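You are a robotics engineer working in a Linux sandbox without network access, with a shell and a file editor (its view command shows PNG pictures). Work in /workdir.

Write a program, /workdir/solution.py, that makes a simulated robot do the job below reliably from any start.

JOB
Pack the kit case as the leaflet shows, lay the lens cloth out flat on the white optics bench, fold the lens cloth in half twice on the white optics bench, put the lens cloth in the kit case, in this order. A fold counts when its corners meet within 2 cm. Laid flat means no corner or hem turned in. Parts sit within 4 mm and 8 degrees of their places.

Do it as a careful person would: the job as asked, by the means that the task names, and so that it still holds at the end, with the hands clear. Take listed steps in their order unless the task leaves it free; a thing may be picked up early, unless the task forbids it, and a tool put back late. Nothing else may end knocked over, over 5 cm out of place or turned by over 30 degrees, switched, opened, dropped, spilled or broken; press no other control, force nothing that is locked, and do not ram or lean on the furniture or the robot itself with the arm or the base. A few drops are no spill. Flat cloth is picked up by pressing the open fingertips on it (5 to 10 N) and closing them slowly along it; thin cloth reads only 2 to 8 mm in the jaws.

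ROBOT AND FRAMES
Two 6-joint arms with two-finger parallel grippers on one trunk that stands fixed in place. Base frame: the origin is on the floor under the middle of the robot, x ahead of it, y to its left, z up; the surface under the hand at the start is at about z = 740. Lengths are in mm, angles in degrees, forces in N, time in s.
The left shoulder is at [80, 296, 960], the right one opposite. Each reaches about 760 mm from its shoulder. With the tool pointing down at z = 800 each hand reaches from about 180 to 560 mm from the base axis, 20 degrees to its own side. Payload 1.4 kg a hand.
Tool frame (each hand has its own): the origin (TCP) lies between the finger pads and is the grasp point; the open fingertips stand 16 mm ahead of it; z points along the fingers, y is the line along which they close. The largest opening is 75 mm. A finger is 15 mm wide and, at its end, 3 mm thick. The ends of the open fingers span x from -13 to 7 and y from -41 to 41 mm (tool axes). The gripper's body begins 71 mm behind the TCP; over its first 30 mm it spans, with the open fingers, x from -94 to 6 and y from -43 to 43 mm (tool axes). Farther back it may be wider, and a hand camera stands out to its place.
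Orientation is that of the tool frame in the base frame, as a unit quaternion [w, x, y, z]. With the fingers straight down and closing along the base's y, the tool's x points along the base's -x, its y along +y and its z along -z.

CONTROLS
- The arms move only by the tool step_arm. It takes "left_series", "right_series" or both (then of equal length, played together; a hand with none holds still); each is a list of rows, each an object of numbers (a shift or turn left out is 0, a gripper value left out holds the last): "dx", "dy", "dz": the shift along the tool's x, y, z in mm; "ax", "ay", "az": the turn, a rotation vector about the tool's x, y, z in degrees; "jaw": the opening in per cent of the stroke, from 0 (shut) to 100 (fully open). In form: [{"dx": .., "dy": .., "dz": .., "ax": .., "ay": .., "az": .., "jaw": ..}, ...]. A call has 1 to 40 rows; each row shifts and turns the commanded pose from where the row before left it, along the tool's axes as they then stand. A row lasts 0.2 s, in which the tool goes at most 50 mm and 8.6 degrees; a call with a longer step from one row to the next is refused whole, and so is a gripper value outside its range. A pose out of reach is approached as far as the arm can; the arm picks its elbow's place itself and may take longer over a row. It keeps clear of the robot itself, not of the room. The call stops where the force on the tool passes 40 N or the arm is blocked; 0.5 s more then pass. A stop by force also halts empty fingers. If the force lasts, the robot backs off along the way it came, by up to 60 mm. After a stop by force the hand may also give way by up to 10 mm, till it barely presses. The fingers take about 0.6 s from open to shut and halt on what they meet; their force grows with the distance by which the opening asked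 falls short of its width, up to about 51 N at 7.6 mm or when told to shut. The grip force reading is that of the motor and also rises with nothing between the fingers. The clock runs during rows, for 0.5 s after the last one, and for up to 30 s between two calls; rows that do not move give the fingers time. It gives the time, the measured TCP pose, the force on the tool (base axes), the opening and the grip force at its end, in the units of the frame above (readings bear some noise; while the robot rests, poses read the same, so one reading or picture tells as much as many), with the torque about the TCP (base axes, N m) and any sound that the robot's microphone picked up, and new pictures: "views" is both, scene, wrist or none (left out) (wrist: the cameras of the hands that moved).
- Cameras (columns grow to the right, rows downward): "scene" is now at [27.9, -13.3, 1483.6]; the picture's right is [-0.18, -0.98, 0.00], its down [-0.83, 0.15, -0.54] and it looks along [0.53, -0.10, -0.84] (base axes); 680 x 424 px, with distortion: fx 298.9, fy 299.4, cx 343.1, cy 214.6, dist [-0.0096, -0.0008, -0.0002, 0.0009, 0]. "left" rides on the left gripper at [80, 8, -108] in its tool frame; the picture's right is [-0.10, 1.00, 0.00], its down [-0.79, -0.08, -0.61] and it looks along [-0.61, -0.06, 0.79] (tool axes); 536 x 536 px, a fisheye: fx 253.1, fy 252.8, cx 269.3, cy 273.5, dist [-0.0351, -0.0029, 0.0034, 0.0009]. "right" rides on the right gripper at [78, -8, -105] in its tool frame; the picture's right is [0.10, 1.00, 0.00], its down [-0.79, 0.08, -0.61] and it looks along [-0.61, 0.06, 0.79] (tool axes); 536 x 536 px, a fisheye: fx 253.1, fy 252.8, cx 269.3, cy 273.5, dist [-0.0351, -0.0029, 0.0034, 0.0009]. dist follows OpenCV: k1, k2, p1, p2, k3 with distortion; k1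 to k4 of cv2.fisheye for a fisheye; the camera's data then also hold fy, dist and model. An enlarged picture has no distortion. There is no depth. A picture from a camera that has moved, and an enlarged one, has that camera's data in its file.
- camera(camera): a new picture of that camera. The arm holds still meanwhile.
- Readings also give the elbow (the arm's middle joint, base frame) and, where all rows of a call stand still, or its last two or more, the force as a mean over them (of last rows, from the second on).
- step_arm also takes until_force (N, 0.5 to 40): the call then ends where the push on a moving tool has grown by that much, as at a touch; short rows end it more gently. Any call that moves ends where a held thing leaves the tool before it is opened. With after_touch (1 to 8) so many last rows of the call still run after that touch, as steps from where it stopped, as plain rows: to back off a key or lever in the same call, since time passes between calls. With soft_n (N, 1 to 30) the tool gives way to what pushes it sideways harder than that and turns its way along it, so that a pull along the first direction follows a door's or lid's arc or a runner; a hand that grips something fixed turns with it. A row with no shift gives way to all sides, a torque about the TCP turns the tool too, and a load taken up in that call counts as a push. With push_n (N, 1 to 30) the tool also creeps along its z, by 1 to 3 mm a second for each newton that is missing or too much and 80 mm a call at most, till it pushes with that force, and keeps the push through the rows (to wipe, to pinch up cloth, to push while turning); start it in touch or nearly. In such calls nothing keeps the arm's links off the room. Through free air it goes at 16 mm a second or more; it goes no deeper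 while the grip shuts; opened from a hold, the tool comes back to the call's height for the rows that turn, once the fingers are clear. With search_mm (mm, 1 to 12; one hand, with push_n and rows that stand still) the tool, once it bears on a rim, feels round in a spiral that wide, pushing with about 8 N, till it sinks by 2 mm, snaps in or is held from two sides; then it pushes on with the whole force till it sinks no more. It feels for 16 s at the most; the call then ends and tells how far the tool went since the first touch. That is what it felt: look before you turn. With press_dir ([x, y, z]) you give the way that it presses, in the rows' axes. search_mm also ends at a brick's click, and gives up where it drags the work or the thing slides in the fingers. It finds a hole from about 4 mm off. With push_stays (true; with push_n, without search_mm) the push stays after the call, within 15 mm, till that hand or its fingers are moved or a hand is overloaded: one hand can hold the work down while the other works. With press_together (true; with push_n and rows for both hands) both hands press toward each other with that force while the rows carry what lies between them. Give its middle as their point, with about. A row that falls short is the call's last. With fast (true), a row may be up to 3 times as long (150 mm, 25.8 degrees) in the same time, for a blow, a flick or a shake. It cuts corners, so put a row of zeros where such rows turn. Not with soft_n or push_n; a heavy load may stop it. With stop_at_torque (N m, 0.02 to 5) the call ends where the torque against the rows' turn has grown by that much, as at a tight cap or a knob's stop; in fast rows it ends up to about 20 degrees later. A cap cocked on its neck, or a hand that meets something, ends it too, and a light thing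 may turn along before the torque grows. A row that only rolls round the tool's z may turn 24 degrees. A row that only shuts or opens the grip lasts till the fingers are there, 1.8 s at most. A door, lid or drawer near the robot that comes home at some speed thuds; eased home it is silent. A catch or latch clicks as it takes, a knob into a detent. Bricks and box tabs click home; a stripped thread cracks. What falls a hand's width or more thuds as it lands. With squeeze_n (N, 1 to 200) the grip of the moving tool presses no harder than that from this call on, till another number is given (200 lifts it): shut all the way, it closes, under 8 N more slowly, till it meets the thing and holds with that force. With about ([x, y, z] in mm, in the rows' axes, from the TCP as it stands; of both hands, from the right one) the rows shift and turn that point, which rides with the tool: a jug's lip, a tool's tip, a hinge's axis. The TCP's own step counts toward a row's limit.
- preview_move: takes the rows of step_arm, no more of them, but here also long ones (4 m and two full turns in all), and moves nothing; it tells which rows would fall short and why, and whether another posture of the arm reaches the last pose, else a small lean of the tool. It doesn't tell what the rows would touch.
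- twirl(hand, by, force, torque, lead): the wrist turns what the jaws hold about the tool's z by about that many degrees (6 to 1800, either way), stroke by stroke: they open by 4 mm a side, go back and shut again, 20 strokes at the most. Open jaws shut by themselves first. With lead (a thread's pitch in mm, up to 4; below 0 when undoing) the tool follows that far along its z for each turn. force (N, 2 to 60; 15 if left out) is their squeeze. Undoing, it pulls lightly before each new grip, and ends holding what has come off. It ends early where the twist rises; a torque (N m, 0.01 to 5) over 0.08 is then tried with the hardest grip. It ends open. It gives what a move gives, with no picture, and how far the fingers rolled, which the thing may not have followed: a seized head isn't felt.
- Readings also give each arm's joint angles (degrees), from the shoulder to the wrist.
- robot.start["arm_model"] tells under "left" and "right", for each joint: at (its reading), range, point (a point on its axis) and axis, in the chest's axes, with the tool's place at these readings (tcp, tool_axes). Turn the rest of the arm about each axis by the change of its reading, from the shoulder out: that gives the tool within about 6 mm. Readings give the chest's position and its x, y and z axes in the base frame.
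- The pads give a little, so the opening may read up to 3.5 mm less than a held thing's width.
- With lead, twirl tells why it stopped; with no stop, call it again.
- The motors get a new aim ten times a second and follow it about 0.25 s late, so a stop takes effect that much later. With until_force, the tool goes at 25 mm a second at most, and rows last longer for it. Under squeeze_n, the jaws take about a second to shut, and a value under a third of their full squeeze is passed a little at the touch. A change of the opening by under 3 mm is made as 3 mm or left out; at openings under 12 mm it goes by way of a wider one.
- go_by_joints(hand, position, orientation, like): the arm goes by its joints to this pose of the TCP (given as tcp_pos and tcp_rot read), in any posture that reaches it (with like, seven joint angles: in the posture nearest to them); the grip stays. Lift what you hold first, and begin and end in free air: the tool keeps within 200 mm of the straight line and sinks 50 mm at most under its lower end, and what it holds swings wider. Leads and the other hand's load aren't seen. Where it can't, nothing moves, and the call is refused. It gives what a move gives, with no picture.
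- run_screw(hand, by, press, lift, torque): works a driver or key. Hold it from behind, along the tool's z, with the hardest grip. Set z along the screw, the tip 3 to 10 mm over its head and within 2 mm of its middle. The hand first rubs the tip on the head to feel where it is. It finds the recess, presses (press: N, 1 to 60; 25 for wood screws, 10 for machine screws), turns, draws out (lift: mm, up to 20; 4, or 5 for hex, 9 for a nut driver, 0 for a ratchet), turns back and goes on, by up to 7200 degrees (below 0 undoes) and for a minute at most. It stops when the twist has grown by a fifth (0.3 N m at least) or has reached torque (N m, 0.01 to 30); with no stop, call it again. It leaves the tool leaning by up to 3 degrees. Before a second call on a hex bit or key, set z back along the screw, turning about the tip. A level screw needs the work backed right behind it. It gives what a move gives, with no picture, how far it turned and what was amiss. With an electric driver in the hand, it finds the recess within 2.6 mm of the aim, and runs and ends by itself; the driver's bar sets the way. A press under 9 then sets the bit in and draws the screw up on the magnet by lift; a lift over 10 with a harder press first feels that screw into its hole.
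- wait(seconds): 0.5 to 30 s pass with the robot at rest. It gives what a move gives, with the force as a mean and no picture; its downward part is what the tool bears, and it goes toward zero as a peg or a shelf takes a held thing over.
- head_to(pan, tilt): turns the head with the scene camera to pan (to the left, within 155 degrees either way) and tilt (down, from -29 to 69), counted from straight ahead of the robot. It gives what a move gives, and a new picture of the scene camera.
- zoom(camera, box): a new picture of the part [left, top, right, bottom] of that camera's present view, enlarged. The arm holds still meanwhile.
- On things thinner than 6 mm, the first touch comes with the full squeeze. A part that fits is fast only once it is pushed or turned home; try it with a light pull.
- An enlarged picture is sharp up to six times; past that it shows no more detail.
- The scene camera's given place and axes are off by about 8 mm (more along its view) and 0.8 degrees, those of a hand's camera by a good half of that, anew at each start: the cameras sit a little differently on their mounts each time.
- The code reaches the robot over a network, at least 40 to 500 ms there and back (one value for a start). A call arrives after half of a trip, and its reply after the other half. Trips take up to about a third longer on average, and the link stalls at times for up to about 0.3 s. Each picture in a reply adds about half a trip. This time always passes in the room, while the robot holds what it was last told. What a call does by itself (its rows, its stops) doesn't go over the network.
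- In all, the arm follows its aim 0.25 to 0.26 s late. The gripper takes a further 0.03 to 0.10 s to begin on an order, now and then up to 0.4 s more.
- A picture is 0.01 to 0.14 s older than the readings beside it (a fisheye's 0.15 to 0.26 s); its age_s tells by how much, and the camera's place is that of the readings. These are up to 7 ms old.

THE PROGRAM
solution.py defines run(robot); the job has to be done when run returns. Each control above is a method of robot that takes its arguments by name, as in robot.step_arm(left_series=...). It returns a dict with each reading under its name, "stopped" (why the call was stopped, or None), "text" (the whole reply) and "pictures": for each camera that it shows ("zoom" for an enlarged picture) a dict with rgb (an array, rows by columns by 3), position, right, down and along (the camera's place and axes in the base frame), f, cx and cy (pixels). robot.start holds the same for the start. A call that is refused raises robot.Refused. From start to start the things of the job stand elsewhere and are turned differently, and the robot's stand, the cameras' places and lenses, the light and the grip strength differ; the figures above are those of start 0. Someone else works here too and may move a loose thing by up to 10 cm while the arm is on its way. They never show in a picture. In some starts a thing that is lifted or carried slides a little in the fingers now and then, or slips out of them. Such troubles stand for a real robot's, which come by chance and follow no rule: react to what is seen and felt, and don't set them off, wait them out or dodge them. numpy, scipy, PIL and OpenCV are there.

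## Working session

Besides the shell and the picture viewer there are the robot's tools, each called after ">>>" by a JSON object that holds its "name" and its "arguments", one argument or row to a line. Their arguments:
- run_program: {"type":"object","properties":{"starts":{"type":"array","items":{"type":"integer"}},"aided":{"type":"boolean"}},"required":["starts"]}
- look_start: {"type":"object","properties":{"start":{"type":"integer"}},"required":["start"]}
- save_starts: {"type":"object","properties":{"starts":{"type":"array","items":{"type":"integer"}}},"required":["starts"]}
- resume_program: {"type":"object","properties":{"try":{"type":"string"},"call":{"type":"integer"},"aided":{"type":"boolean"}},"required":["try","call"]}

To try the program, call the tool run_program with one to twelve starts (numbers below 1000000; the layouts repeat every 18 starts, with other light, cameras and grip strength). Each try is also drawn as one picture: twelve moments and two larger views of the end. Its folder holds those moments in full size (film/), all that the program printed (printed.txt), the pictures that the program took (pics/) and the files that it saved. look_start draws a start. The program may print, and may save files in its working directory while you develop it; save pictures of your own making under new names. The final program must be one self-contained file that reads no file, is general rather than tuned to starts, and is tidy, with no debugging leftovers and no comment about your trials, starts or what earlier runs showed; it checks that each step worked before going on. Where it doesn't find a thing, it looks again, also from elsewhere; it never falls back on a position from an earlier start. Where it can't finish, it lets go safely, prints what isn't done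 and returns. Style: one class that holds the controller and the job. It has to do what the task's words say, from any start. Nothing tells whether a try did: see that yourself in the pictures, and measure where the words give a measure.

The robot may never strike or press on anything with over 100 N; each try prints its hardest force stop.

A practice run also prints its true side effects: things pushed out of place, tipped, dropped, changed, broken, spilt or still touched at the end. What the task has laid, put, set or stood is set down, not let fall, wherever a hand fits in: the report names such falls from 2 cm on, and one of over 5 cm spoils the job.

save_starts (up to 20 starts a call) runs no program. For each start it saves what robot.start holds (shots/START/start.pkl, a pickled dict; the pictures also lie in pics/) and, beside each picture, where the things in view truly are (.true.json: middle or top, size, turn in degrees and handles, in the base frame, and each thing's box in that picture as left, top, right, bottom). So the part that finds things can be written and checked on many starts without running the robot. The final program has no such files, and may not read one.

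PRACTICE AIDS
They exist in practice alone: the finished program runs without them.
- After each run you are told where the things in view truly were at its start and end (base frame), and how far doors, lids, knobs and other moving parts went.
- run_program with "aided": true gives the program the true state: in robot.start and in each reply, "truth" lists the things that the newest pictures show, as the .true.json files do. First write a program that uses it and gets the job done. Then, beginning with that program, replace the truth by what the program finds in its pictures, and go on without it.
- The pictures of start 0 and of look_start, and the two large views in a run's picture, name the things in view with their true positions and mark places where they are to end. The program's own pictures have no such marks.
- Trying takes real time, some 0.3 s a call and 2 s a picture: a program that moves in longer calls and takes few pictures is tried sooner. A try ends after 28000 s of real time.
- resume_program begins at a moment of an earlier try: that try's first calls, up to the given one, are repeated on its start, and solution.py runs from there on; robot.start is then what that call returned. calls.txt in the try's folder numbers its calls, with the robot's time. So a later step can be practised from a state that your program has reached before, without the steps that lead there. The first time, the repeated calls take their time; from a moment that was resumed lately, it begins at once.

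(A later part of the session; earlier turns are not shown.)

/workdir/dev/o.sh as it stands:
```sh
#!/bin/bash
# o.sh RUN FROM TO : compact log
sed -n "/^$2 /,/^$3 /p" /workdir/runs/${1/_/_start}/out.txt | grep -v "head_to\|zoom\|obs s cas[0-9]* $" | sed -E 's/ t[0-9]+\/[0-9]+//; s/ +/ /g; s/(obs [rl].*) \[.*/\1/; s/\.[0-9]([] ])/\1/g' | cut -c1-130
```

```bash
cd /workdir && dev/o.sh 162_160 238 278 | grep -v "obs" | cut -c1-170; cat dev/pics.py
```

```text
CLOTH 238 open 0.98 sides [290 283 281 292] z [ 6 6 12 1] seen [284 293 291 294] 3 [2 2 1 6] x 299..594
NOTE folds 0
239 l [400 32 860] yaw 1 tilt 30 F [0 0 0] op 0 
240 l [251 518 977] yaw 30 tilt 4 F [-1 -1 -1] op 40 
CURLS 240 [7 2 1 6] [11 0 5 5] unc 4
STEP 240 slant
241 l [544 145 784] yaw -0 tilt 7 F [-3 2 0] op 0 
241 r [346 -81 786] yaw -1 tilt 1 F [1 0 0] op 0 
242 l [548 143 764] yaw -0 tilt 7 F [0 0 1] op 0 
242 r [339 -78 758] yaw 0 tilt 0 F [-1 0 1] op 0 
243 l [554 154 758] yaw -0 tilt 6 F [1 0 0] op 0 
243 r [332 -90 758] yaw -1 tilt 0 F [-1 -1 1] op 0 
244 l [554. 153 824] yaw -0 tilt 9 F [-3 2 -1] op 0 
244 r [334 -90 826. ] yaw -1 tilt 1 F [ 0 -1 -1] op 0 
245 l [247 521 980] yaw 30 tilt 4 F [-2 -1 -1] op 0 
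245 r [ 243 -518 986] yaw -31 tilt 7 F [-1 2 -1] op 0 
CLOTH 247 open 0.97 sides [294 284 286 292] z [ 5 7 11 -1] seen [289 295 296 293] 4 [2 1 2 6] x 292..594
NOTE folds 0
NOTE fold 247 z [11. -1. 5. 7.]
248 l [441 163 815] yaw -87 tilt 2 F [0 0 1] op 46 
248 r [ 451 -105 817] yaw -268 tilt 1 F [0 0 1] op 46 
249 l [440 164 783] yaw -87 tilt 1 F [1 0 1] op 46 
249 r [ 449. -106 785] yaw -268 tilt 1 F [0 0 0] op 46 
250 l [437 162 757] yaw -88 tilt 0 F [-1 0 0] op 46 
250 r [ 447 -104 758] yaw -268 tilt 0 F [2 2 2] op 46 
NOTE land l [-0 0. 0] r [ 2 -1 1]
251 l [437 162 755] yaw -88 tilt 0 F [ 1 -1 8] op 46 
251 r [ 446 -103 757] yaw -268 tilt 0 F [2 0 7] op 46 
252 l [439 163 758] yaw -88 tilt 1 F [ 0 -2 0] op 2 squee=200 
252 r [ 448 -105 759. ] yaw -268 tilt 0 F [1 0 1] op 2 squee=200 
NOTE pinch 252 l [439 163 742] yaw -88 tilt 1 op 2 r [ 449 -106 743] yaw 92 tilt 0 op 2.1
253 l [438 164 815] yaw -88 tilt 1 F [-1 0 -1] op 2 
253 r [ 451 -105 817] yaw -268 tilt 1 F [ 2 3 -1] op 2 
254 l [407 280 928] yaw -91 tilt 7 F [ 2 -1 0] op 2 
254 r [410 -0 928. ] yaw -270 tilt 19 F [1 1 0] op 2 
255 l [270 281 849] yaw -91 tilt 7 F [ 0 -1 0] op 2 
255 r [271 3 853] yaw -270 tilt 7 F [1 0 0] op 2 
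256 l [466 278 770] yaw -90 tilt 7 F [-1 -1 0] op 2 
256 r [468 -0 772] yaw 90 tilt 6 F [-1 1 0] op 2 
FOLD1 256 inner-outer L [-17. -16. 0.] R [ -3. -14. 0.] hem-edge 52
257 r [465 -5 766] yaw 90 tilt 5 F [1 0 0] op 36 
258 r [466 -8 830] yaw 89 tilt 7 F [-1 -1 -1] op 36 
259 r [438 -35 933] yaw -40 tilt 20 F [0 0 0] op 36 
260 r [ 248 -518 986. ] yaw -31 tilt 7 F [0 0 0] op 36 
262 l [342 91 781] yaw 11 tilt 7 F [0 1 0] op 2 
TURN 262 lead 352 6 | x -68 -61 -2 | y 189 195 -13 | z -3 -7 0 | pair 10 max 216
263 l [385 31 811] yaw 42 tilt 7 F [ 0 -1 0] op 2 
TURN 263 lead 352 6 | x -60 -58 -1 | y 59 67 -13 | z -2 -7 0 | pair 10 max 98
265 l [421 7. 824] yaw 60 tilt 6 F [-2 1 0] op 2 
TURN 265 lead 359 0 | x -37 -34 3 | y 9 17 -17 | z -5 -8 -4 | pair 9 max 50
267 l [430. 3. 824] yaw 63 tilt 7 F [ 2 0 -1] op 2 
TURN 267 lead 366 -6 | x -35 -33 3 | y 6 14 -18 | z -4 -8 -5 | pair 9 max 48
269 l [439 0 823] yaw 63 tilt 7 F [-2 1 0] op 2 
TURN 269 lead 370 -10 | x -31 -29 4 | y 4 13 -17 | z -4 -8 -5 | pair 10 max 45
271 l [449 -6 781] yaw 63 tilt 6 F [0 1 0] op 2 
TURN 271 lead 370 -11 | x -36 -33 7 | y 8 16 -18 | z -2 -7 -5 | pair 10 max 53
272 l [449 -8 782] yaw 64 tilt 6 F [0 1 1] op 36 
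273 l [449 -8. 846] yaw 63 tilt 7 F [1 0 0] op 36 
274 l [434 23 932. ] yaw 40 tilt 15 F [ 1 -1 1] op 36 
275 l [249. 520 976] yaw 30 tilt 3 F [ 0 -2 -2] op 36 
CLOTH 277 open 0.29 sides [19 35 9 52] z [4 8 6 1] seen [141 150 185 148] 12 [ 1 1 13 16] x 336..515
FOLD 277 370 -11 | x -34 -33 7 | y 8 16 -17 | z -2 -7 -4 | pair 9 max 52
NOTE folds None
STEP 277 spread
278 l [397 27 814] yaw -2 tilt 0 F [1 0 0] op 40 
exec(open('/workdir/dev/flap.py').read().split("if __name")[0])
ims=[]
for a in sys.argv[1:]:
    run,n=a.split('@'); k,e=load(run.replace('_','_start'),int(n))
    for key,p in e['r']['pictures'].items():
        im=p['rgb'][...,::-1]; im=cv2.resize(im,(im.shape[1]*400//im.shape[0],400)); cv2.putText(im,a,(5,20),0,.6,(255,0,0),2); ims.append(im)
cv2.imwrite('/workdir/dev/m.png',np.hstack(ims))
```

```bash
cd /workdir && sed -n 55,128p src/10_core.py; cat src/30_find.py
```

```text
    def view(reply, camera, key=None):
        return dict(reply["pictures"][key or camera], camera=camera)

    def picture(self, camera):
        return self.view(self.call("camera", camera=camera), camera)

    def face(self, point):
        way = np.asarray(point) - [0, 0, self.scene["position"][2]]
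        tilt = np.clip(np.degrees(np.arctan2(-way[2], length(way[:2]) - 30)), 0, 66)
        self.scene = self.view(self.call("head_to", pan=float(heading(way)), tilt=float(tilt)), "scene")

    def close_up(self, points):
        """An enlarged picture of the scene camera that just holds these points."""
        if not in_picture(self.scene, self.project(self.scene, points), 12).all():
            self.face(np.mean(points, 0))
        pixels = self.project(self.scene, points)
        size = np.array(self.scene["rgb"].shape[1::-1])
        half = size / 2 * np.clip((np.ptp(pixels, axis=0) / size).max(), 1 / 7, 1)
        middle = np.clip((pixels.min(0) + pixels.max(0)) / 2, half, size - half)
        edges = [int(round(v)) for v in np.r_[middle - half, middle + half]]
        return self.view(self.call("zoom", camera="scene", box=edges), "scene", "zoom")

    # ------------------------------------------------------------------ the filter

    PLAY = np.array([1.0, 1.0, 1.0, 0.25, 0.25, 0.25])

    def reset(self, name, spread):
        """Starts the six error terms of this name anew."""
        if name not in self.slots:
            self.slots[name] = np.arange(6) + len(self.mean)
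            self.mean, self.cov = np.pad(self.mean, (0, 6)), np.pad(self.cov, (0, 6))
        slot = self.slots[name]
        self.mean[slot] = self.cov[slot] = self.cov[:, slot] = 0
        self.doubt(name, spread)

    def doubt(self, name, spread):
        slot = self.slots[name]
        self.cov[slot, slot] += np.square(spread)

    def belief(self):
        return self.mean.copy(), self.cov.copy(), dict(self.things), dict(self.slots)

    def restore(self, belief):
        self.mean, self.cov, self.things, self.slots = (item.copy() for item in belief)

    def forget_play(self, hand, travel):
        """What the arm's model leaves unexplained holds only near the posture where it was seen."""
        slot, kept = self.slots[hand + " play"], np.exp(-travel / 0.7)
        self.mean[slot] *= kept
        self.cov[slot] *= kept
        self.cov[:, slot] *= kept
        self.doubt(hand + " play", self.PLAY * np.sqrt(1 - kept ** 2))

    def put(self, name, pose, spread, parent=None):
        """Notes that a thing is about at this pose, and rides with a hand or another thing if given."""
        self.things[name] = (parent, inverse(self.pose(parent)) @ pose)
        self.reset(name, spread)

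    def true_pose(self, hand, posture, mean):
        zero, gain, base, play = (mean[self.slots[hand + term]] for term in (" zero", " gain", " base", " play"))
        pose = chain(hand, posture + np.radians(zero + gain * (posture - MID_POSTURE)))[0]
        foot = SHOULDER * [1, SIDE[hand], 1]
        return shifted(nudge(base) @ shifted(pose, -foot), foot) @ nudge(play)

    def pose(self, name, mean=None):
        """The true pose of a hand or a thing."""
        mean = self.mean if mean is None else mean
        if name is None:
            return np.eye(4)
        if name in SIDE:
            return self.true_pose(name, self.posture[name], mean)
        parent, pose = self.things[name]
        return self.pose(parent, mean) @ pose @ nudge(mean[self.slots[name]])


    # ------------------------------------------------------------------ finding things

    def find_pattern(self, pattern, corner, down):
        """The pose on the bench in which a brightness pattern fits the scene best, and its correlation.

        In the thing's own frame, the pattern's rows begin at corner and follow each other along down.
        """
        shades = np.array([list(map(float, row)) for row in pattern.split()])
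        rows, columns = np.indices(shades.shape).reshape(2, -1, 1) + 0.5
        cells = corner + 30 * rows * down - 30 * columns * np.array([0, 1, 0])
        shades = unit(shades.ravel() - shades.mean())
        image = blur(self.scene["rgb"].min(2), 2.5)
        best = (-1, np.array([550, 0, BENCH]), 0)
        for step, count, yaws in ((16, 20, (-20, -7, 7, 20)), (3, 6, range(-8, 9, 2))):
            _, middle, facing = best
            spots = middle + grid(np.arange(-count, count), np.arange(-2 * count, 2 * count), 0).reshape(-1, 3) * step
            for yaw in facing + np.array(yaws):
                seen = sample(image, self.project(self.scene, spots[:, None] + cells @ turn(UP * yaw).T))
                seen -= seen.mean(1, keepdims=True)
                score = seen @ shades / np.hypot(length(seen), 8 * np.sqrt(len(cells)))
                best = max(best, (score.max(), spots[score.argmax()], yaw), key=lambda entry: entry[0])
        return frame(best[1], turn(UP * best[2])), best[0]

    def find_front_edge(self):
        """Walks from the case toward the robot till the bench's white ends."""
        case = self.place("case")
        view = self.close_up(box((150, case[0]), (case[1] + 150, case[1] + 600), (BENCH,)))
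        xs = np.arange(case[0], 150, -1.0)
        pixels = self.project(view, grid(xs, case[1] + np.arange(150, 600, 5)))
        pixels = pixels[:, ~sample(coloured(view, "cloth"), pixels, 0).any(0)]
        profile = np.percentile(sample(view["rgb"].min(2), pixels), 70, axis=1)
        return xs[5 + np.argmax(np.r_[profile[5:-1] < 0.8 * profile[:-6], True])]

    def spot(self, name):
        """Places where the scene picture shows something like this part, the likeliest first."""
        points = self.ground(grid(np.arange(190, 860, 3), np.arange(-720, 720, 3))) + 0.6 * HEIGHT[name] * UP
        pixels = self.project(self.scene, points)
        like, blue, dark = (sample(coloured(self.scene, key), pixels, 0) for key in (name, "camera", "lens"))
        value = sample(self.scene["hsv"][2], pixels)
        on_foam = self.floor_under(self.on_level(self.scene, pixels, BENCH + FOAM)) == FOAM
        dark &= ~on_foam | (value < 0.7 * np.median(np.r_[value[on_foam], 0]))
        free = np.all([length((points - self.place(other))[..., :2]) > 28 * (other != name) for other in self.things], 0)
        like = like if name in CAPS else free & (blue | dark)
        gaudy = free & sample(self.scene["hsv"][1] > 0.3, pixels, 0) & ~like
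        score = blur(like, 2.5) - 1.5 * blur(like, 10) - blur(gaudy, 10)
        peaks = (score == ndimage.maximum_filter(score, 13)) & (score > 0.12) & in_picture(self.scene, pixels)
        score += blur(blue, 5) * {"camera": 2, "lens": -1}.get(name, 0)
        spots = points[peaks][np.argsort(-score[peaks])]
        return [point for point in spots if not self.hidden(self.scene, point)]

    def best_guess(self, view, name, guesses):
        """Fits a part to a picture from several guesses. Gives the best share of its outline, and the belief with it."""
        trials = []
        for guess in guesses:
            self.put(name, *guess)
            before = self.belief()
            trials.append((self.observe(view, [name], 3).get(name, 0), self.belief()))
            self.restore(before)
        return max(trials, key=lambda trial: trial[0])

    def guesses(self, view, name, spot):
        """Poses, each with its doubt, that a part seen at a spot may have: standing, cocked on its seat or fallen over."""
        foot, pixel, off = self.ground(spot), self.project(view, spot), 10 if self.floor_under(spot) else 5
        feet = [foot] + [self.on_level(view, pixel, foot[2])] * int(self.floor_under(spot) == FOAM)
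        for place, yaw in itertools.product(feet, (0, 30, 60) if name == "camera" else (0,)):
            yield frame(place, turn(yaw * UP)), [off, off, 0, 0, 0, 15 * (name == "camera")]
        if name in self.handled and length((foot - self.seat(name)[:3, 3])[:2]) < 45:
            cocked = [frame(3 * toward(way) + UP, turn(20 * toward(way + 90))) for way in range(0, 360, 72)]
            for pose in [frame()] + cocked:
                yield self.seat(name) @ pose, [3, 3, 2, 6, 6, 1], SEATS[name][0]
        if self.handled and name not in CAPS:
            middle = self.on_level(view, pixel, foot[2] + WIDTH[name] / 2)
            for yaw in range(0, 360, 30):
                yield frame(middle - HEIGHT[name] / 2 * toward(yaw), tool_axes(yaw, 90)), [0, off, off, 12, 0, 0]

    def find_part(self, name):
        """Looks for a part and checks its outline in an enlarged picture."""
        for spot in self.spot(name)[:4] + ([apply(self.seat(name), HEIGHT[name] * UP)] if name in self.handled else []):
            view = self.close_up(self.ground(spot) + box((-50, 50), (-50, 50), (0, 50)))
            share, belief = self.best_guess(view, name, self.guesses(view, name, spot))
            if share > (0.7 if self.floor_under(spot) == FOAM else 0.76):
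                self.restore(belief)
                return True
        self.things.pop(name, None)
        return False

    def find_case(self):
        case, _ = self.find_pattern(CASE_PRINT, np.array([178, 135, 30]), np.array([-1, 0, 0]))
        view = self.close_up(apply(case, 1.25 * SHAPES["case"][0]))
        if "case" in self.things and self.observe(view, ["case"]).get("case", 0) > 0.7:
            return True
        self.put("case", case, [6, 6, 0, 0, 0, 3])
        return self.observe(view, ["case"], 4).get("case", 0) > 0.6

    def look_for(self, *names):
        """Finds the leaflet, the case and these parts, turning the head elsewhere if need be."""
        self.park(SIDE)
        missing = ["case", *names]
        for aside in (0, -250, 250, -100):
            self.face([480, aside, BENCH])
            leaflet, fit = self.find_pattern(LEAFLET_PRINT, 298 * LEAFLET_SLOPE + [0, 210, 0], -LEAFLET_SLOPE)
            if fit > 0.6:
                self.leaflet = leaflet
            if self.leaflet is not None and self.find_case():
                missing = [name for name in missing if name != "case" and not self.find_part(name)]
            if not missing:
                return
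        raise Setback("not found: " + ", ".join(missing))

    def survey(self):
        """Finds all things and learns the errors of both arms."""
        self.look_for(*PARTS)
        for hand in SIDE:
            self.park(set(SIDE) - {hand})
            self.calibrate(hand)
        self.look_for()
        self.front_edge = self.find_front_edge()

    def calibrate(self, hand):
        """Shows a hand's camera the things from several poses, from which the filter learns the arm's errors."""
        side = SIDE[hand]
        middle = np.mean([self.place(name) for name in self.things], 0)
        middle[0] = min(middle[0], self.leaflet[0, 3] - 80, 480)
        bearing = heading(middle - SHOULDER * [1, side, 1])
        known = 0
        for back, height, swing, tilt, roll in ((110, 900, 0, 10, 0), (130, 870, 40, 20, 0), (60, 870, -20, 25, 12),
                                                (150, 850, 10, 0, -12), (50, 920, 45, 15, 10)):
            yaw = bearing + side * swing
            pose = frame(at_height(middle - back * toward(yaw), height), tool_axes(yaw, tilt, roll))
            while slack(hand, pose) < 20 and pose[0, 3] > 250:
                pose = shifted(pose, -10 * toward(bearing))
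            view = self.view(self.travel({hand: [pose]}, views="wrist"), hand)
            before = self.belief()
            shares = self.observe(view, starts=6 if known < 2 else 2)
            if known or sum(shares.get(name, 0) > 0.7 for name in self.things) >= min(3, len(self.things)):
                known += 1
            else:
                self.restore(before)
        if known < 2:
            raise Setback("the %s hand's camera did not recognise the things" % hand)
```

```bash
cd /workdir && cat src/40_pack.py; awk 'length>125 {print FILENAME": "FNR": "length}' src/*.py
```

```text
    # ------------------------------------------------------------------ packing the parts

    def seat(self, name):
        base, place = SEATS[name]
        return self.pose(base) @ frame(place)

    def off_seat(self, name):
        return length(apply(self.pose(name), HEIGHT[name] * UP) - apply(self.seat(name), HEIGHT[name] * UP))

    def holding(self, name, goal):
        """The pose of the hand that holds a part when the part is at the goal."""
        return goal @ inverse(self.pose(name)) @ self.pose(self.things[name][0])

    def ease(self, hand, pose, body, ignore):
        """How comfortably a hand gets down to this pose; below 0 it cannot."""
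        leeway = min(self.leeway(hand, pose), self.leeway(hand, shifted(pose, 60 * UP)))
        if leeway < 0 or apply(pose, body)[:, 2].min() < BENCH:
            return -1
        room = min(self.clearance(apply(pose, body) + lift * UP, ignore) for lift in (0, 25, 60))
        swing = abs(wrap(heading(pose[:3, 1]) - 90 - np.degrees(joints(hand, pose)[0])))
        return -1 if room < 1 else 100 + min(leeway, 30) + 4 * min(room, 12) - 0.3 * swing

    def best_turn(self, hand, name, in_hand, goal):
        """The goal, turned as the part's symmetry allows so that it suits the hand best, and how well it does."""
        body, ignore = self.hand_points(hand, girth(name, in_hand) + 14), (name, "case", SEATS[name][0])
        step = 360 if lying(goal) else 90 if name == "camera" else 15
        goals = [frame(goal[:3, 3], turn(yaw * UP) @ goal[:3, :3]) for yaw in range(0, 360, step)]
        scores = [self.ease(hand, option @ inverse(in_hand), body, ignore) for option in goals]
        return goals[np.argmax(scores)], max(scores)

    def grasps(self, name):
        """Tool poses, each with its tilt, in which the fingers fit round a part."""
        part = self.pose(name)
        if lying(part):
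            yaws, tilts = heading(part[:3, 2]) + np.arange(0, 360, 90), (-45, -20, 0, 20, 32, 45)
        else:
            yaws, tilts = heading(part[:3, 0]) + np.arange(0, 360, 90 if name == "camera" else 15), (-8, 2, 12, 22, 32, 42)
        for yaw, tilt in itertools.product(yaws, tilts):
            axes = tool_axes(yaw, tilt)
            position = apply(part, 26 * lying(part) * UP) - axes @ [-2, 0, 8]
            if not lying(part):
                position[2] = part[2, 3] + (3 if name in CAPS else 25) - (axes @ [7, 0, 16])[2]
            yield frame(position, axes), tilt

    def choose_grasp(self, hand, name, goal):
        """The tool pose in which to grasp a part so that it can be set down at the goal, or None."""
        easiest = {}
        for grasp, tilt in self.grasps(name):
            if slack(hand, grasp) < -19:
                continue
            in_hand = inverse(grasp) @ self.pose(name)
            score = self.ease(hand, grasp, self.hand_points(hand, girth(name, in_hand) + 22), (name,))
            kind = tilt, round(in_hand[0, 2])
            if score > easiest.get(kind, [0])[0]:
                easiest[kind] = score, grasp
        best, best_score = None, 0
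        for (tilt, _), (score, grasp) in easiest.items():
            at_goal = self.best_turn(hand, name, inverse(grasp) @ self.pose(name), goal)[1]
            if at_goal > 0 and score + at_goal - 0.7 * abs(tilt - 12) > best_score:
                best, best_score = grasp, score + at_goal - 0.7 * abs(tilt - 12)
        return best

    def route(self, hand, target, body, ignore, floor):
        """Poses on the straight way to the target, each as low as the things below it and the floor allow."""
        start = self.pose(hand)
        count = int(max(length(np.array(gap(start, target))) / [25, 8])) + 2
        poses = [blend(start, target, share) for share in np.linspace(0, 1, count)]
        heights = []
        for pose in poses:
            points, z = apply(pose, body) - pose[2, 3] * UP, floor
            while self.clearance(points + z * UP, ignore) < 24 and z < floor + 75:
                z += 5
            heights.append(z)
        heights = ndimage.maximum_filter1d(heights, 3)
        poses = [frame(at_height(pose[:3, 3], z), pose[:3, :3]) for pose, z in zip(poses, heights)]
        for pose in poses[1:-1]:
            while pose[0, 3] > 300 and (self.clearance(apply(pose, body), self.things) < 15 or slack(hand, pose) < -17):
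                pose[0, 3] -= 10
        return poses + [target]

    def pick(self, hand, name, grasp):
        """Grasps a part, watching it with the hand's camera on the way down."""
        offset, hover = inverse(self.pose(name)) @ grasp, shifted(grasp, 60 * UP)
        self.girth, self.taken_from = girth(name, inverse(offset)), self.pose(name)
        wide = self.girth + 22
        way = self.route(hand, hover, self.hand_points(hand, wide), (), max(hover[2, 3], min(self.place(hand)[2], 880)))
        for lift in (60, 32, 0):
            target = shifted(self.pose(name) @ offset, lift * UP)
            if lift == 60:
                reply = self.travel({hand: way}, jaw=wide, views="wrist")
            else:
                reply = self.travel({hand: [target]}, pace=10, relative=lift == 0, views="wrist")
            self.doubt(name, [0.7, 0.7, 0, 0, 0, 0])
            if self.observe(self.view(reply, hand), starts=2 * (lift == 60)).get(name, 0) < 0.5:
                raise Setback("the %s is not where it was" % name)
        if self.place(hand)[2] - target[2, 3] > 5:
            raise Setback("the hand did not get down to the " + name)
        self.grip([hand], self.girth + 12, self.girth + 4, 0, 0, squeeze_n=30)
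        if abs(self.opening(hand) - self.girth + 1.5) > 4:
            raise Setback("the %s was not grasped squarely" % name)
        in_hand = inverse(self.pose(hand)) @ self.pose(name)
        in_hand[:3, :3], in_hand[1, 3] = offset[:3, :3].T, -HEIGHT[name] / 2 * offset[2, 1]
        self.put(name, self.pose(hand) @ in_hand, [1.5, 1, 2, 1.5, 1.5, 0.5], hand)
        self.handled.add(name)
        reply = self.rise([hand], self.place(hand)[2] + 15, pace=8, views="wrist")
        self.observe(self.view(reply, hand), starts=2)
        self.check_hold(hand, name)

    def check_hold(self, hand, name):
        if self.opening(hand) < self.girth - 4.5:
            raise Setback("the %s slipped in the fingers" % name)

    def carry(self, hand, name, goal):
        """Carries a part, low over the bench, to a goal pose."""
        in_hand = inverse(self.pose(hand)) @ self.pose(name)
        load = apply(in_hand, np.r_[ring(20, 0), ring(10, 0), ring(20, HEIGHT[name])])
        body = np.r_[self.hand_points(hand, self.girth), load]
        target = self.holding(name, goal)
        floor = BENCH + 14 - (load @ target[2, :3]).min()
        self.travel({hand: self.route(hand, target, body, (name,), floor)}, pace=26)
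        self.check_hold(hand, name)

    def inspect_hold(self, hand, name):
        """Sees from two sides how a part sits in the fingers, and that the case is where it was."""
        for spread in (1, 6):
            self.doubt(name, spread * np.array([1, 1, 1.5, 1.5, 1.5, 0.3]))
            views = self.picture(hand), self.close_up(self.place(name) + box((-70, 70), (-120, 120), (-30, 50)))
            near, far = (self.observe(view, starts=2 * spread) for view in views)
            self.check_hold(hand, name)
            held = near.get(name, 0) > (0.6 if far.get(name, 1) > 0.6 else 0.85)
            if held and max(near.get("case", 0), far.get("case", 0)) > 0.6:
                return
        raise Setback("the %s or the case is not as expected" % name)

    def touch_down(self, hand, name, goal):
        """Lowers a held part to a pose. Friction bends the way alike each time, so a miss is aimed off."""
        pose, bias = self.holding(name, goal), np.zeros(3)
        for _ in range(5):
            self.go(hand, shifted(pose, bias + 11 * UP), shifted(pose, bias - UP), pace=4)
            self.check_hold(hand, name)
            miss = (self.place(name) - goal[:3, 3]) * [1, 1, 0]
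            if length(miss) < 0.8:
                break
            bias -= 0.7 * miss

    def release(self, hand, name, pose, parent=None):
        self.grip([hand], self.girth + 4, self.girth + 14)
        self.put(name, pose, [1.5, 1.5, 1.5, 2, 2, 2] if parent else [2, 2, 0, 0, 0, 3], parent)
        self.rise([hand], self.place(hand)[2] + 55, pace=12)

    def insert(self, hand, name):
        """Brings a held part over its seat, lowers it in and lets go."""
        goal = self.best_turn(hand, name, inverse(self.pose(hand)) @ self.pose(name), self.seat(name))[0]
        turned, depth, aside = inverse(self.seat(name)) @ goal, DEPTH[name], np.array([0.6 * (name in CAPS), 0, 0])
        self.carry(hand, name, shifted(goal, (depth + 22) * UP))
        for attempt in range(6):
            self.inspect_hold(hand, name)
            goal = self.seat(name) @ turned
            self.touch_down(hand, name, shifted(goal, depth * UP + aside))
            foot = (inverse(self.pose(hand)) @ self.pose(name))[:3, 3]
            home = shifted(self.pose(hand), (goal[2, 3] - self.place(name)[2]) * UP)
            if name in CAPS:
                self.press({hand: shifted(home, [1.2, 0, 2])}, foot, [9, 9, 1])
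                miss = (self.place(name) - goal[:3, 3] - 0.7) * [1, 1, 0]
                if name in self.clicked or length(miss) < 2.3:
                    break
                aside -= 0.7 * miss
            else:
                self.go(hand, shifted(home, (depth - 12) * UP), pace=3, relative=True)
                if self.place(name)[2] - goal[2, 3] < depth - 6:
                    self.go(hand, home, pace=4, relative=True)
                    self.press({hand: home}, foot, [3, 0.5])
                    break
                aside = 1.3 * (attempt > 0) * toward(90 * attempt + 90)
            self.travel({hand: [shifted(home, (depth + 16) * UP)]}, pace=6)
        else:
            raise Setback("the %s did not go in" % name)
        self.check_hold(hand, name)
        self.release(hand, name, goal, SEATS[name][0])

    def press_home(self, name, forces, aside=(0, 0, 0)):
        """Presses on a part's top with shut fingertips, harder and harder, till it clicks."""
        hand, tip = "right", np.array([4, 0, 16])
        top = apply(self.pose(name), HEIGHT[name] * UP) + aside
        for tilt in (10, 15, 20, 25, 30):
            axes = tool_axes(heading(top - SHOULDER * [1, -1, 1]), tilt)
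            pose = frame(top - axes @ tip, axes)
            if self.leeway(hand, pose) > 20:
                break
        self.travel({hand: [shifted(pose, 35 * UP)]}, jaw=0, rest=2)
        self.travel({hand: [shifted(pose, 6 * UP)]}, pace=8, relative=True)
        for force in forces:
            reply = self.press({hand: pose}, tip, [force], rest=1)
            if reply["stopped"] or name in self.clicked:
                break
        if not reply["stopped"]:
            self.press({hand: pose}, tip, [force / 2, 0])
        self.rise([hand], top[2] + 55, pace=12)

    def misfit(self, name):
        """How far a part is seen to be from its seat, in mm."""
        self.doubt(name, [1, 1, 1, 2, 2, 1])
        seat = self.seat(name)[:3, 3]
        axes = tool_axes(heading(seat - SHOULDER * [1, -1, 1]), 22)
        reply = self.travel({"right": [frame(at_height(seat, BENCH + 135), axes)]}, jaw=70, views="wrist")
        views = self.view(reply, "right"), self.close_up(seat + box((-70, 70), (-110, 110), (0, 50)))
        if max([self.observe(view, starts=2).get(name, 0) for view in views]) < 0.6:
            return np.inf
        return self.off_seat(name)

    def free_spot(self, hand, name):
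        """A place on the bench for a part, rather on this hand's side, where the hand can lean either way."""
        spots = grid(np.arange(260, 600, 20), np.arange(-240, 241, 20)).reshape(-1, 3)
        cloth = spots[sample(coloured(self.scene, "cloth"), self.project(self.scene, spots), 0)]
        wish = self.random.normal([390, 90 * SIDE[hand], BENCH], [35, 45, 0])
        def room(spot):
            return min(self.clearance(spot[None], (name,)), length(cloth - spot).min(initial=70), spot[0] - self.front_edge)
        return max(spots, key=lambda spot: room(spot) - 0.3 * length(spot - wish))

    def set_down(self, hand, name, spot):
        """Stands a held part on the bench."""
        goal = self.best_turn(hand, name, inverse(self.pose(hand)) @ self.pose(name), spot)[0]
        self.carry(hand, name, shifted(goal, 14 * UP))
        self.go(hand, self.holding(name, shifted(goal, -3 * UP)), pace=4)
        self.release(hand, name, goal)

    def bring_near(self, name):
        """Stands a part where the right hand gets at it well. If it lies and cannot be stood up at once, it is laid there."""
        part = self.pose(name)
        stances = [frame(axes=turn(yaw * UP)) for yaw in (40, 70, 10, 25, 55, 85)]
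        if lying(part):
            stances += [frame(WIDTH[name] / 2 * UP, turn((yaw - heading(part[:3, 2])) * UP) @ part[:3, :3])
                        for yaw in (180, 140, 220, 100, 260)]
        for stance, hand in itertools.product(stances, ("right", "left")):
            goal = shifted(stance, self.free_spot(hand if lying(part) else "right", name))
            grasp = self.choose_grasp(hand, name, goal)
            if grasp is not None:
                self.park([OTHER[hand]])
                self.pick(hand, name, grasp)
                self.set_down(hand, name, goal)
                return self.look_for(name)
        raise Setback("no hand can grasp the " + name)

    def fetch(self, name):
        """Takes a part into the right hand, in such a way that it can go into its seat."""
        for _ in range(4):
            grasp = None if lying(self.pose(name)) else self.choose_grasp("right", name, self.seat(name))
            if grasp is not None:
                return self.pick("right", name, grasp)
            self.bring_near(name)
        raise Setback("the right hand cannot grasp the " + name)

    def pack(self, name):
        """Gets one part into its seat and sees that it is there."""
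        if name not in self.things:
            self.look_for(name)
        self.at_work = name
        if self.off_seat(name) > 3 and name not in self.clicked:
            self.fetch(name)
            self.insert("right", name)
        misfit = self.misfit(name)
        for attempt in range(3):
            if misfit > 5 or misfit < 3 and (name in self.clicked or name not in CAPS):
                break
            forces = (3, 10, 15, 20, 24, 27) if name in CAPS else (3, 8)
            self.press_home(name, forces, 5 * (attempt > 0) * toward(120 * attempt))
            misfit = self.misfit(name)
        if misfit > 3 and name not in self.clicked:
            raise Setback("the %s is not in its seat" % name)

src/40_pack.py: 229: 126
src/50_see_cloth.py: 117: 127
src/60_cloth.py: 15: 126
src/60_cloth.py: 62: 136
src/70_spread.py: 21: 129
src/70_spread.py: 31: 131
src/70_spread.py: 33: 126
src/70_spread.py: 49: 129
src/70_spread.py: 103: 128
src/70_spread.py: 123: 129
src/80_fold.py: 102: 134
```

```bash
cd /workdir && awk 'length>120 {print FILENAME": "FNR": "$0}' src/*.py | sed 's/^src.//; s/  */ /g' | cut -c1-175; cat dev/ed.py; grep -n "starts" src/*.py | cut -c1-150
```

```text
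20_motion.py: 22: leant = (frame(tip, turn(lean * hinge) @ pose[:3, :3]) @ frame(-TIP) for lean in range(0, 91, 3) for hinge in hinges)
30_find.py: 43: free = np.all([length((points - self.place(other))[..., :2]) > 28 * (other != name) for other in self.things], 0)
30_find.py: 53: """Fits a part to a picture from several guesses. Gives the best share of its outline, and the belief with it."""
30_find.py: 63: """Poses, each with its doubt, that a part seen at a spot may have: standing, cocked on its seat or fallen over."""
40_pack.py: 38: yaws, tilts = heading(part[:3, 0]) + np.arange(0, 360, 90 if name == "camera" else 15), (-8, 2, 12, 22, 32, 42)
40_pack.py: 218: return min(self.clearance(spot[None], (name,)), length(cloth - spot).min(initial=70), spot[0] - self.front_edge)
40_pack.py: 229: """Stands a part where the right hand gets at it well. If it lies and cannot be stood up at once, it is laid there."""
50_see_cloth.py: 58: """The four-sided figure that fits the cloth's outline. A corner's flaw is how far the cloth falls short of it."""
50_see_cloth.py: 96: far_hem = stretch(points, *(np.argmax(points @ toward(corner.out)) for corner in (sheet.far_right, sheet.far_left)))
50_see_cloth.py: 98: low_view = self.view(self.travel({"left": [self.tilted("left", post, ahead, 30)]}, jaw=0, views="wrist"), "left")
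50_see_cloth.py: 117: return max(length(first - last) - 18, 2 * abs(size - 149) - 10, np.abs(sides - 152).max() - 14, stray - 10) < allowance
50_see_cloth.py: 127: options.append((left.flaw + right.flaw + abs(length(edge) - CLOTH) / 8 + bent / 4 + skew / 15, left, right))
60_cloth.py: 15: body, other = np.r_[self.hand_points(hand, span), TIP + grid([0], np.linspace(-span, span, 9) / 2, 0)[0]], OTHER[hand]
60_cloth.py: 22: room = min(self.clearance(points), outside_box(apply(self.command_for(hand, pose), body), *BOARD).min() - 10)
60_cloth.py: 62: ways = {hand: [shifted(poses[hand], -0.4 * (grasp.roll > 0) * (span - opening) * toward(grasp.out)) for opening in openings]
60_cloth.py: 132: poses = {hand: self.tilted(hand, np.array([440, self.tip(hand)[1] + 30 * SIDE[hand], BENCH + 180]), 40 * SIDE[hand])
70_spread.py: 19: grasp = self.choose_pinch(hand, corner.tip - 80 * toward(corner.out), corner.out, (45, -45), span=40, roll=0)
70_spread.py: 21: grasp = self.choose_pinch(hand, corner.tip - 30 * toward(corner.out), corner.out, (0, 25, -25, 50, -50, 80, -80))
70_spread.py: 31: way = [np.array([x, start + side * run, BENCH + z]) for run, z in ((70, 425), (0, 415), (120, 295), (290, 125), (420, 60))]
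70_spread.py: 33: self.lead({hand: [(point, yaw) for point in [at_height((tip + way[0]) / 2, BENCH + 300)] + way[:2]]}, pace=36, rest=2)
70_spread.py: 47: return 0.6 * length(jut) + 0.8 * jut @ toward(self.loose_end) - 5 * corner.flaw + self.random.normal(0, doubt)
70_spread.py: 49: holder = self.take_any(SIDE, sorted(self.corners(view), key=promise)[::-1] + sorted(blunt, key=promise)[::-1], top_layer)
70_spread.py: 67: tips = [corner for corner in self.corners(view) if 150 + 10 * corner.flaw < length(corner.tip - held) < farthest]
70_spread.py: 103: self.lead({hand: [(np.array([x, y + side * width / 2, BENCH + z]), -side * yaw * inward[hand]) for x, z, yaw in way]
70_spread.py: 119: """Shut fingertips press just inside of a curled corner; the inner one stays while the outer one strokes it flat."""
70_spread.py: 123: grasp = corner.flaw > CURL and self.choose_pinch(hand, spot, corner.out, (0, 12, -12, 24, -24), span=span, roll=-2.5)
80_fold.py: 25: """Both hands lift the cloth by its middle line, so that its halves hang side by side, and lay these down as one."""
80_fold.py: 102: self.lead({"right": [(apply(tray, point), ahead + yaw) for point, yaw in way if point[1] < max(start[1] - 10, -30)]}, pace=18)
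80_fold.py: 116: """The step that the cloth's state calls for, or None if it lies folded in the tray; and what the step works on."""
def sub(f,*pairs):
    p='/workdir/src/'+f if not f.startswith('/') else f; s=open(p).read()
    for a,b in zip(pairs[::2],pairs[1::2]):
        assert s.count(a)==1,(s.count(a),a[:80]); s=s.replace(a,b)
    open(p,'w').write(s)
def meth(f,name,new):
    """replace a whole def (method or function) by new text"""
    import re
    p='/workdir/src/'+f if not f.startswith('/') else f; s=open(p).read()
    m=re.search(r'^( *)(@staticmethod\n *)?def %s\('%name,s,re.M); ind=m.group(1)
    e=re.compile(r'\n\n+(?= {0,%d}\S)'%len(ind)).search(s,m.end())
    end=e.start() if e else len(s.rstrip('\n'))
    s=s[:m.start()]+new.strip('\n')+s[end:] if new.strip() else s[:m.start()]+s[e.end() if e else len(s):]
    open(p,'w').write(s)
import glob
def S(*pairs):
    """replace unique text in whichever src file has it"""
    for a,b in zip(pairs[::2],pairs[1::2]):
        fs=[f for f in glob.glob('/workdir/src/[0-9]*.py') if a in open(f).read()]; assert len(fs)==1,(fs,a[:80]); sub(fs[0],a,b)
def M(name,new):
    fs=[f for f in glob.glob('/workdir/src/[0-9]*.py') if 'def %s('%name in open(f).read()]; assert len(fs)==1,(fs,name); meth(fs[0],name,new)
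src/10_core.py:348:    def likely_starts(self, view, terms, fit, count):
src/10_core.py:358:    def observe(self, view, names=None, starts=0):
src/10_core.py:362:        fit are left out of the update. With starts, that many other first guesses are tried too.
src/10_core.py:372:            if starts:
src/10_core.py:374:                guesses += list(self.likely_starts(view, terms, first, starts)) if first else []
src/30_find.py:135:            shares = self.observe(view, starts=6 if known < 2 else 2)
src/40_pack.py:95:            if self.observe(self.view(reply, hand), starts=2 * (lift == 60)).get(name, 0) < 0.5:
src/40_pack.py:107:        self.observe(self.view(reply, hand), starts=2)
src/40_pack.py:129:            near, far = (self.observe(view, starts=2 * spread) for view in views)
src/40_pack.py:208:        if max([self.observe(view, starts=2).get(name, 0) for view in views]) < 0.6:
```

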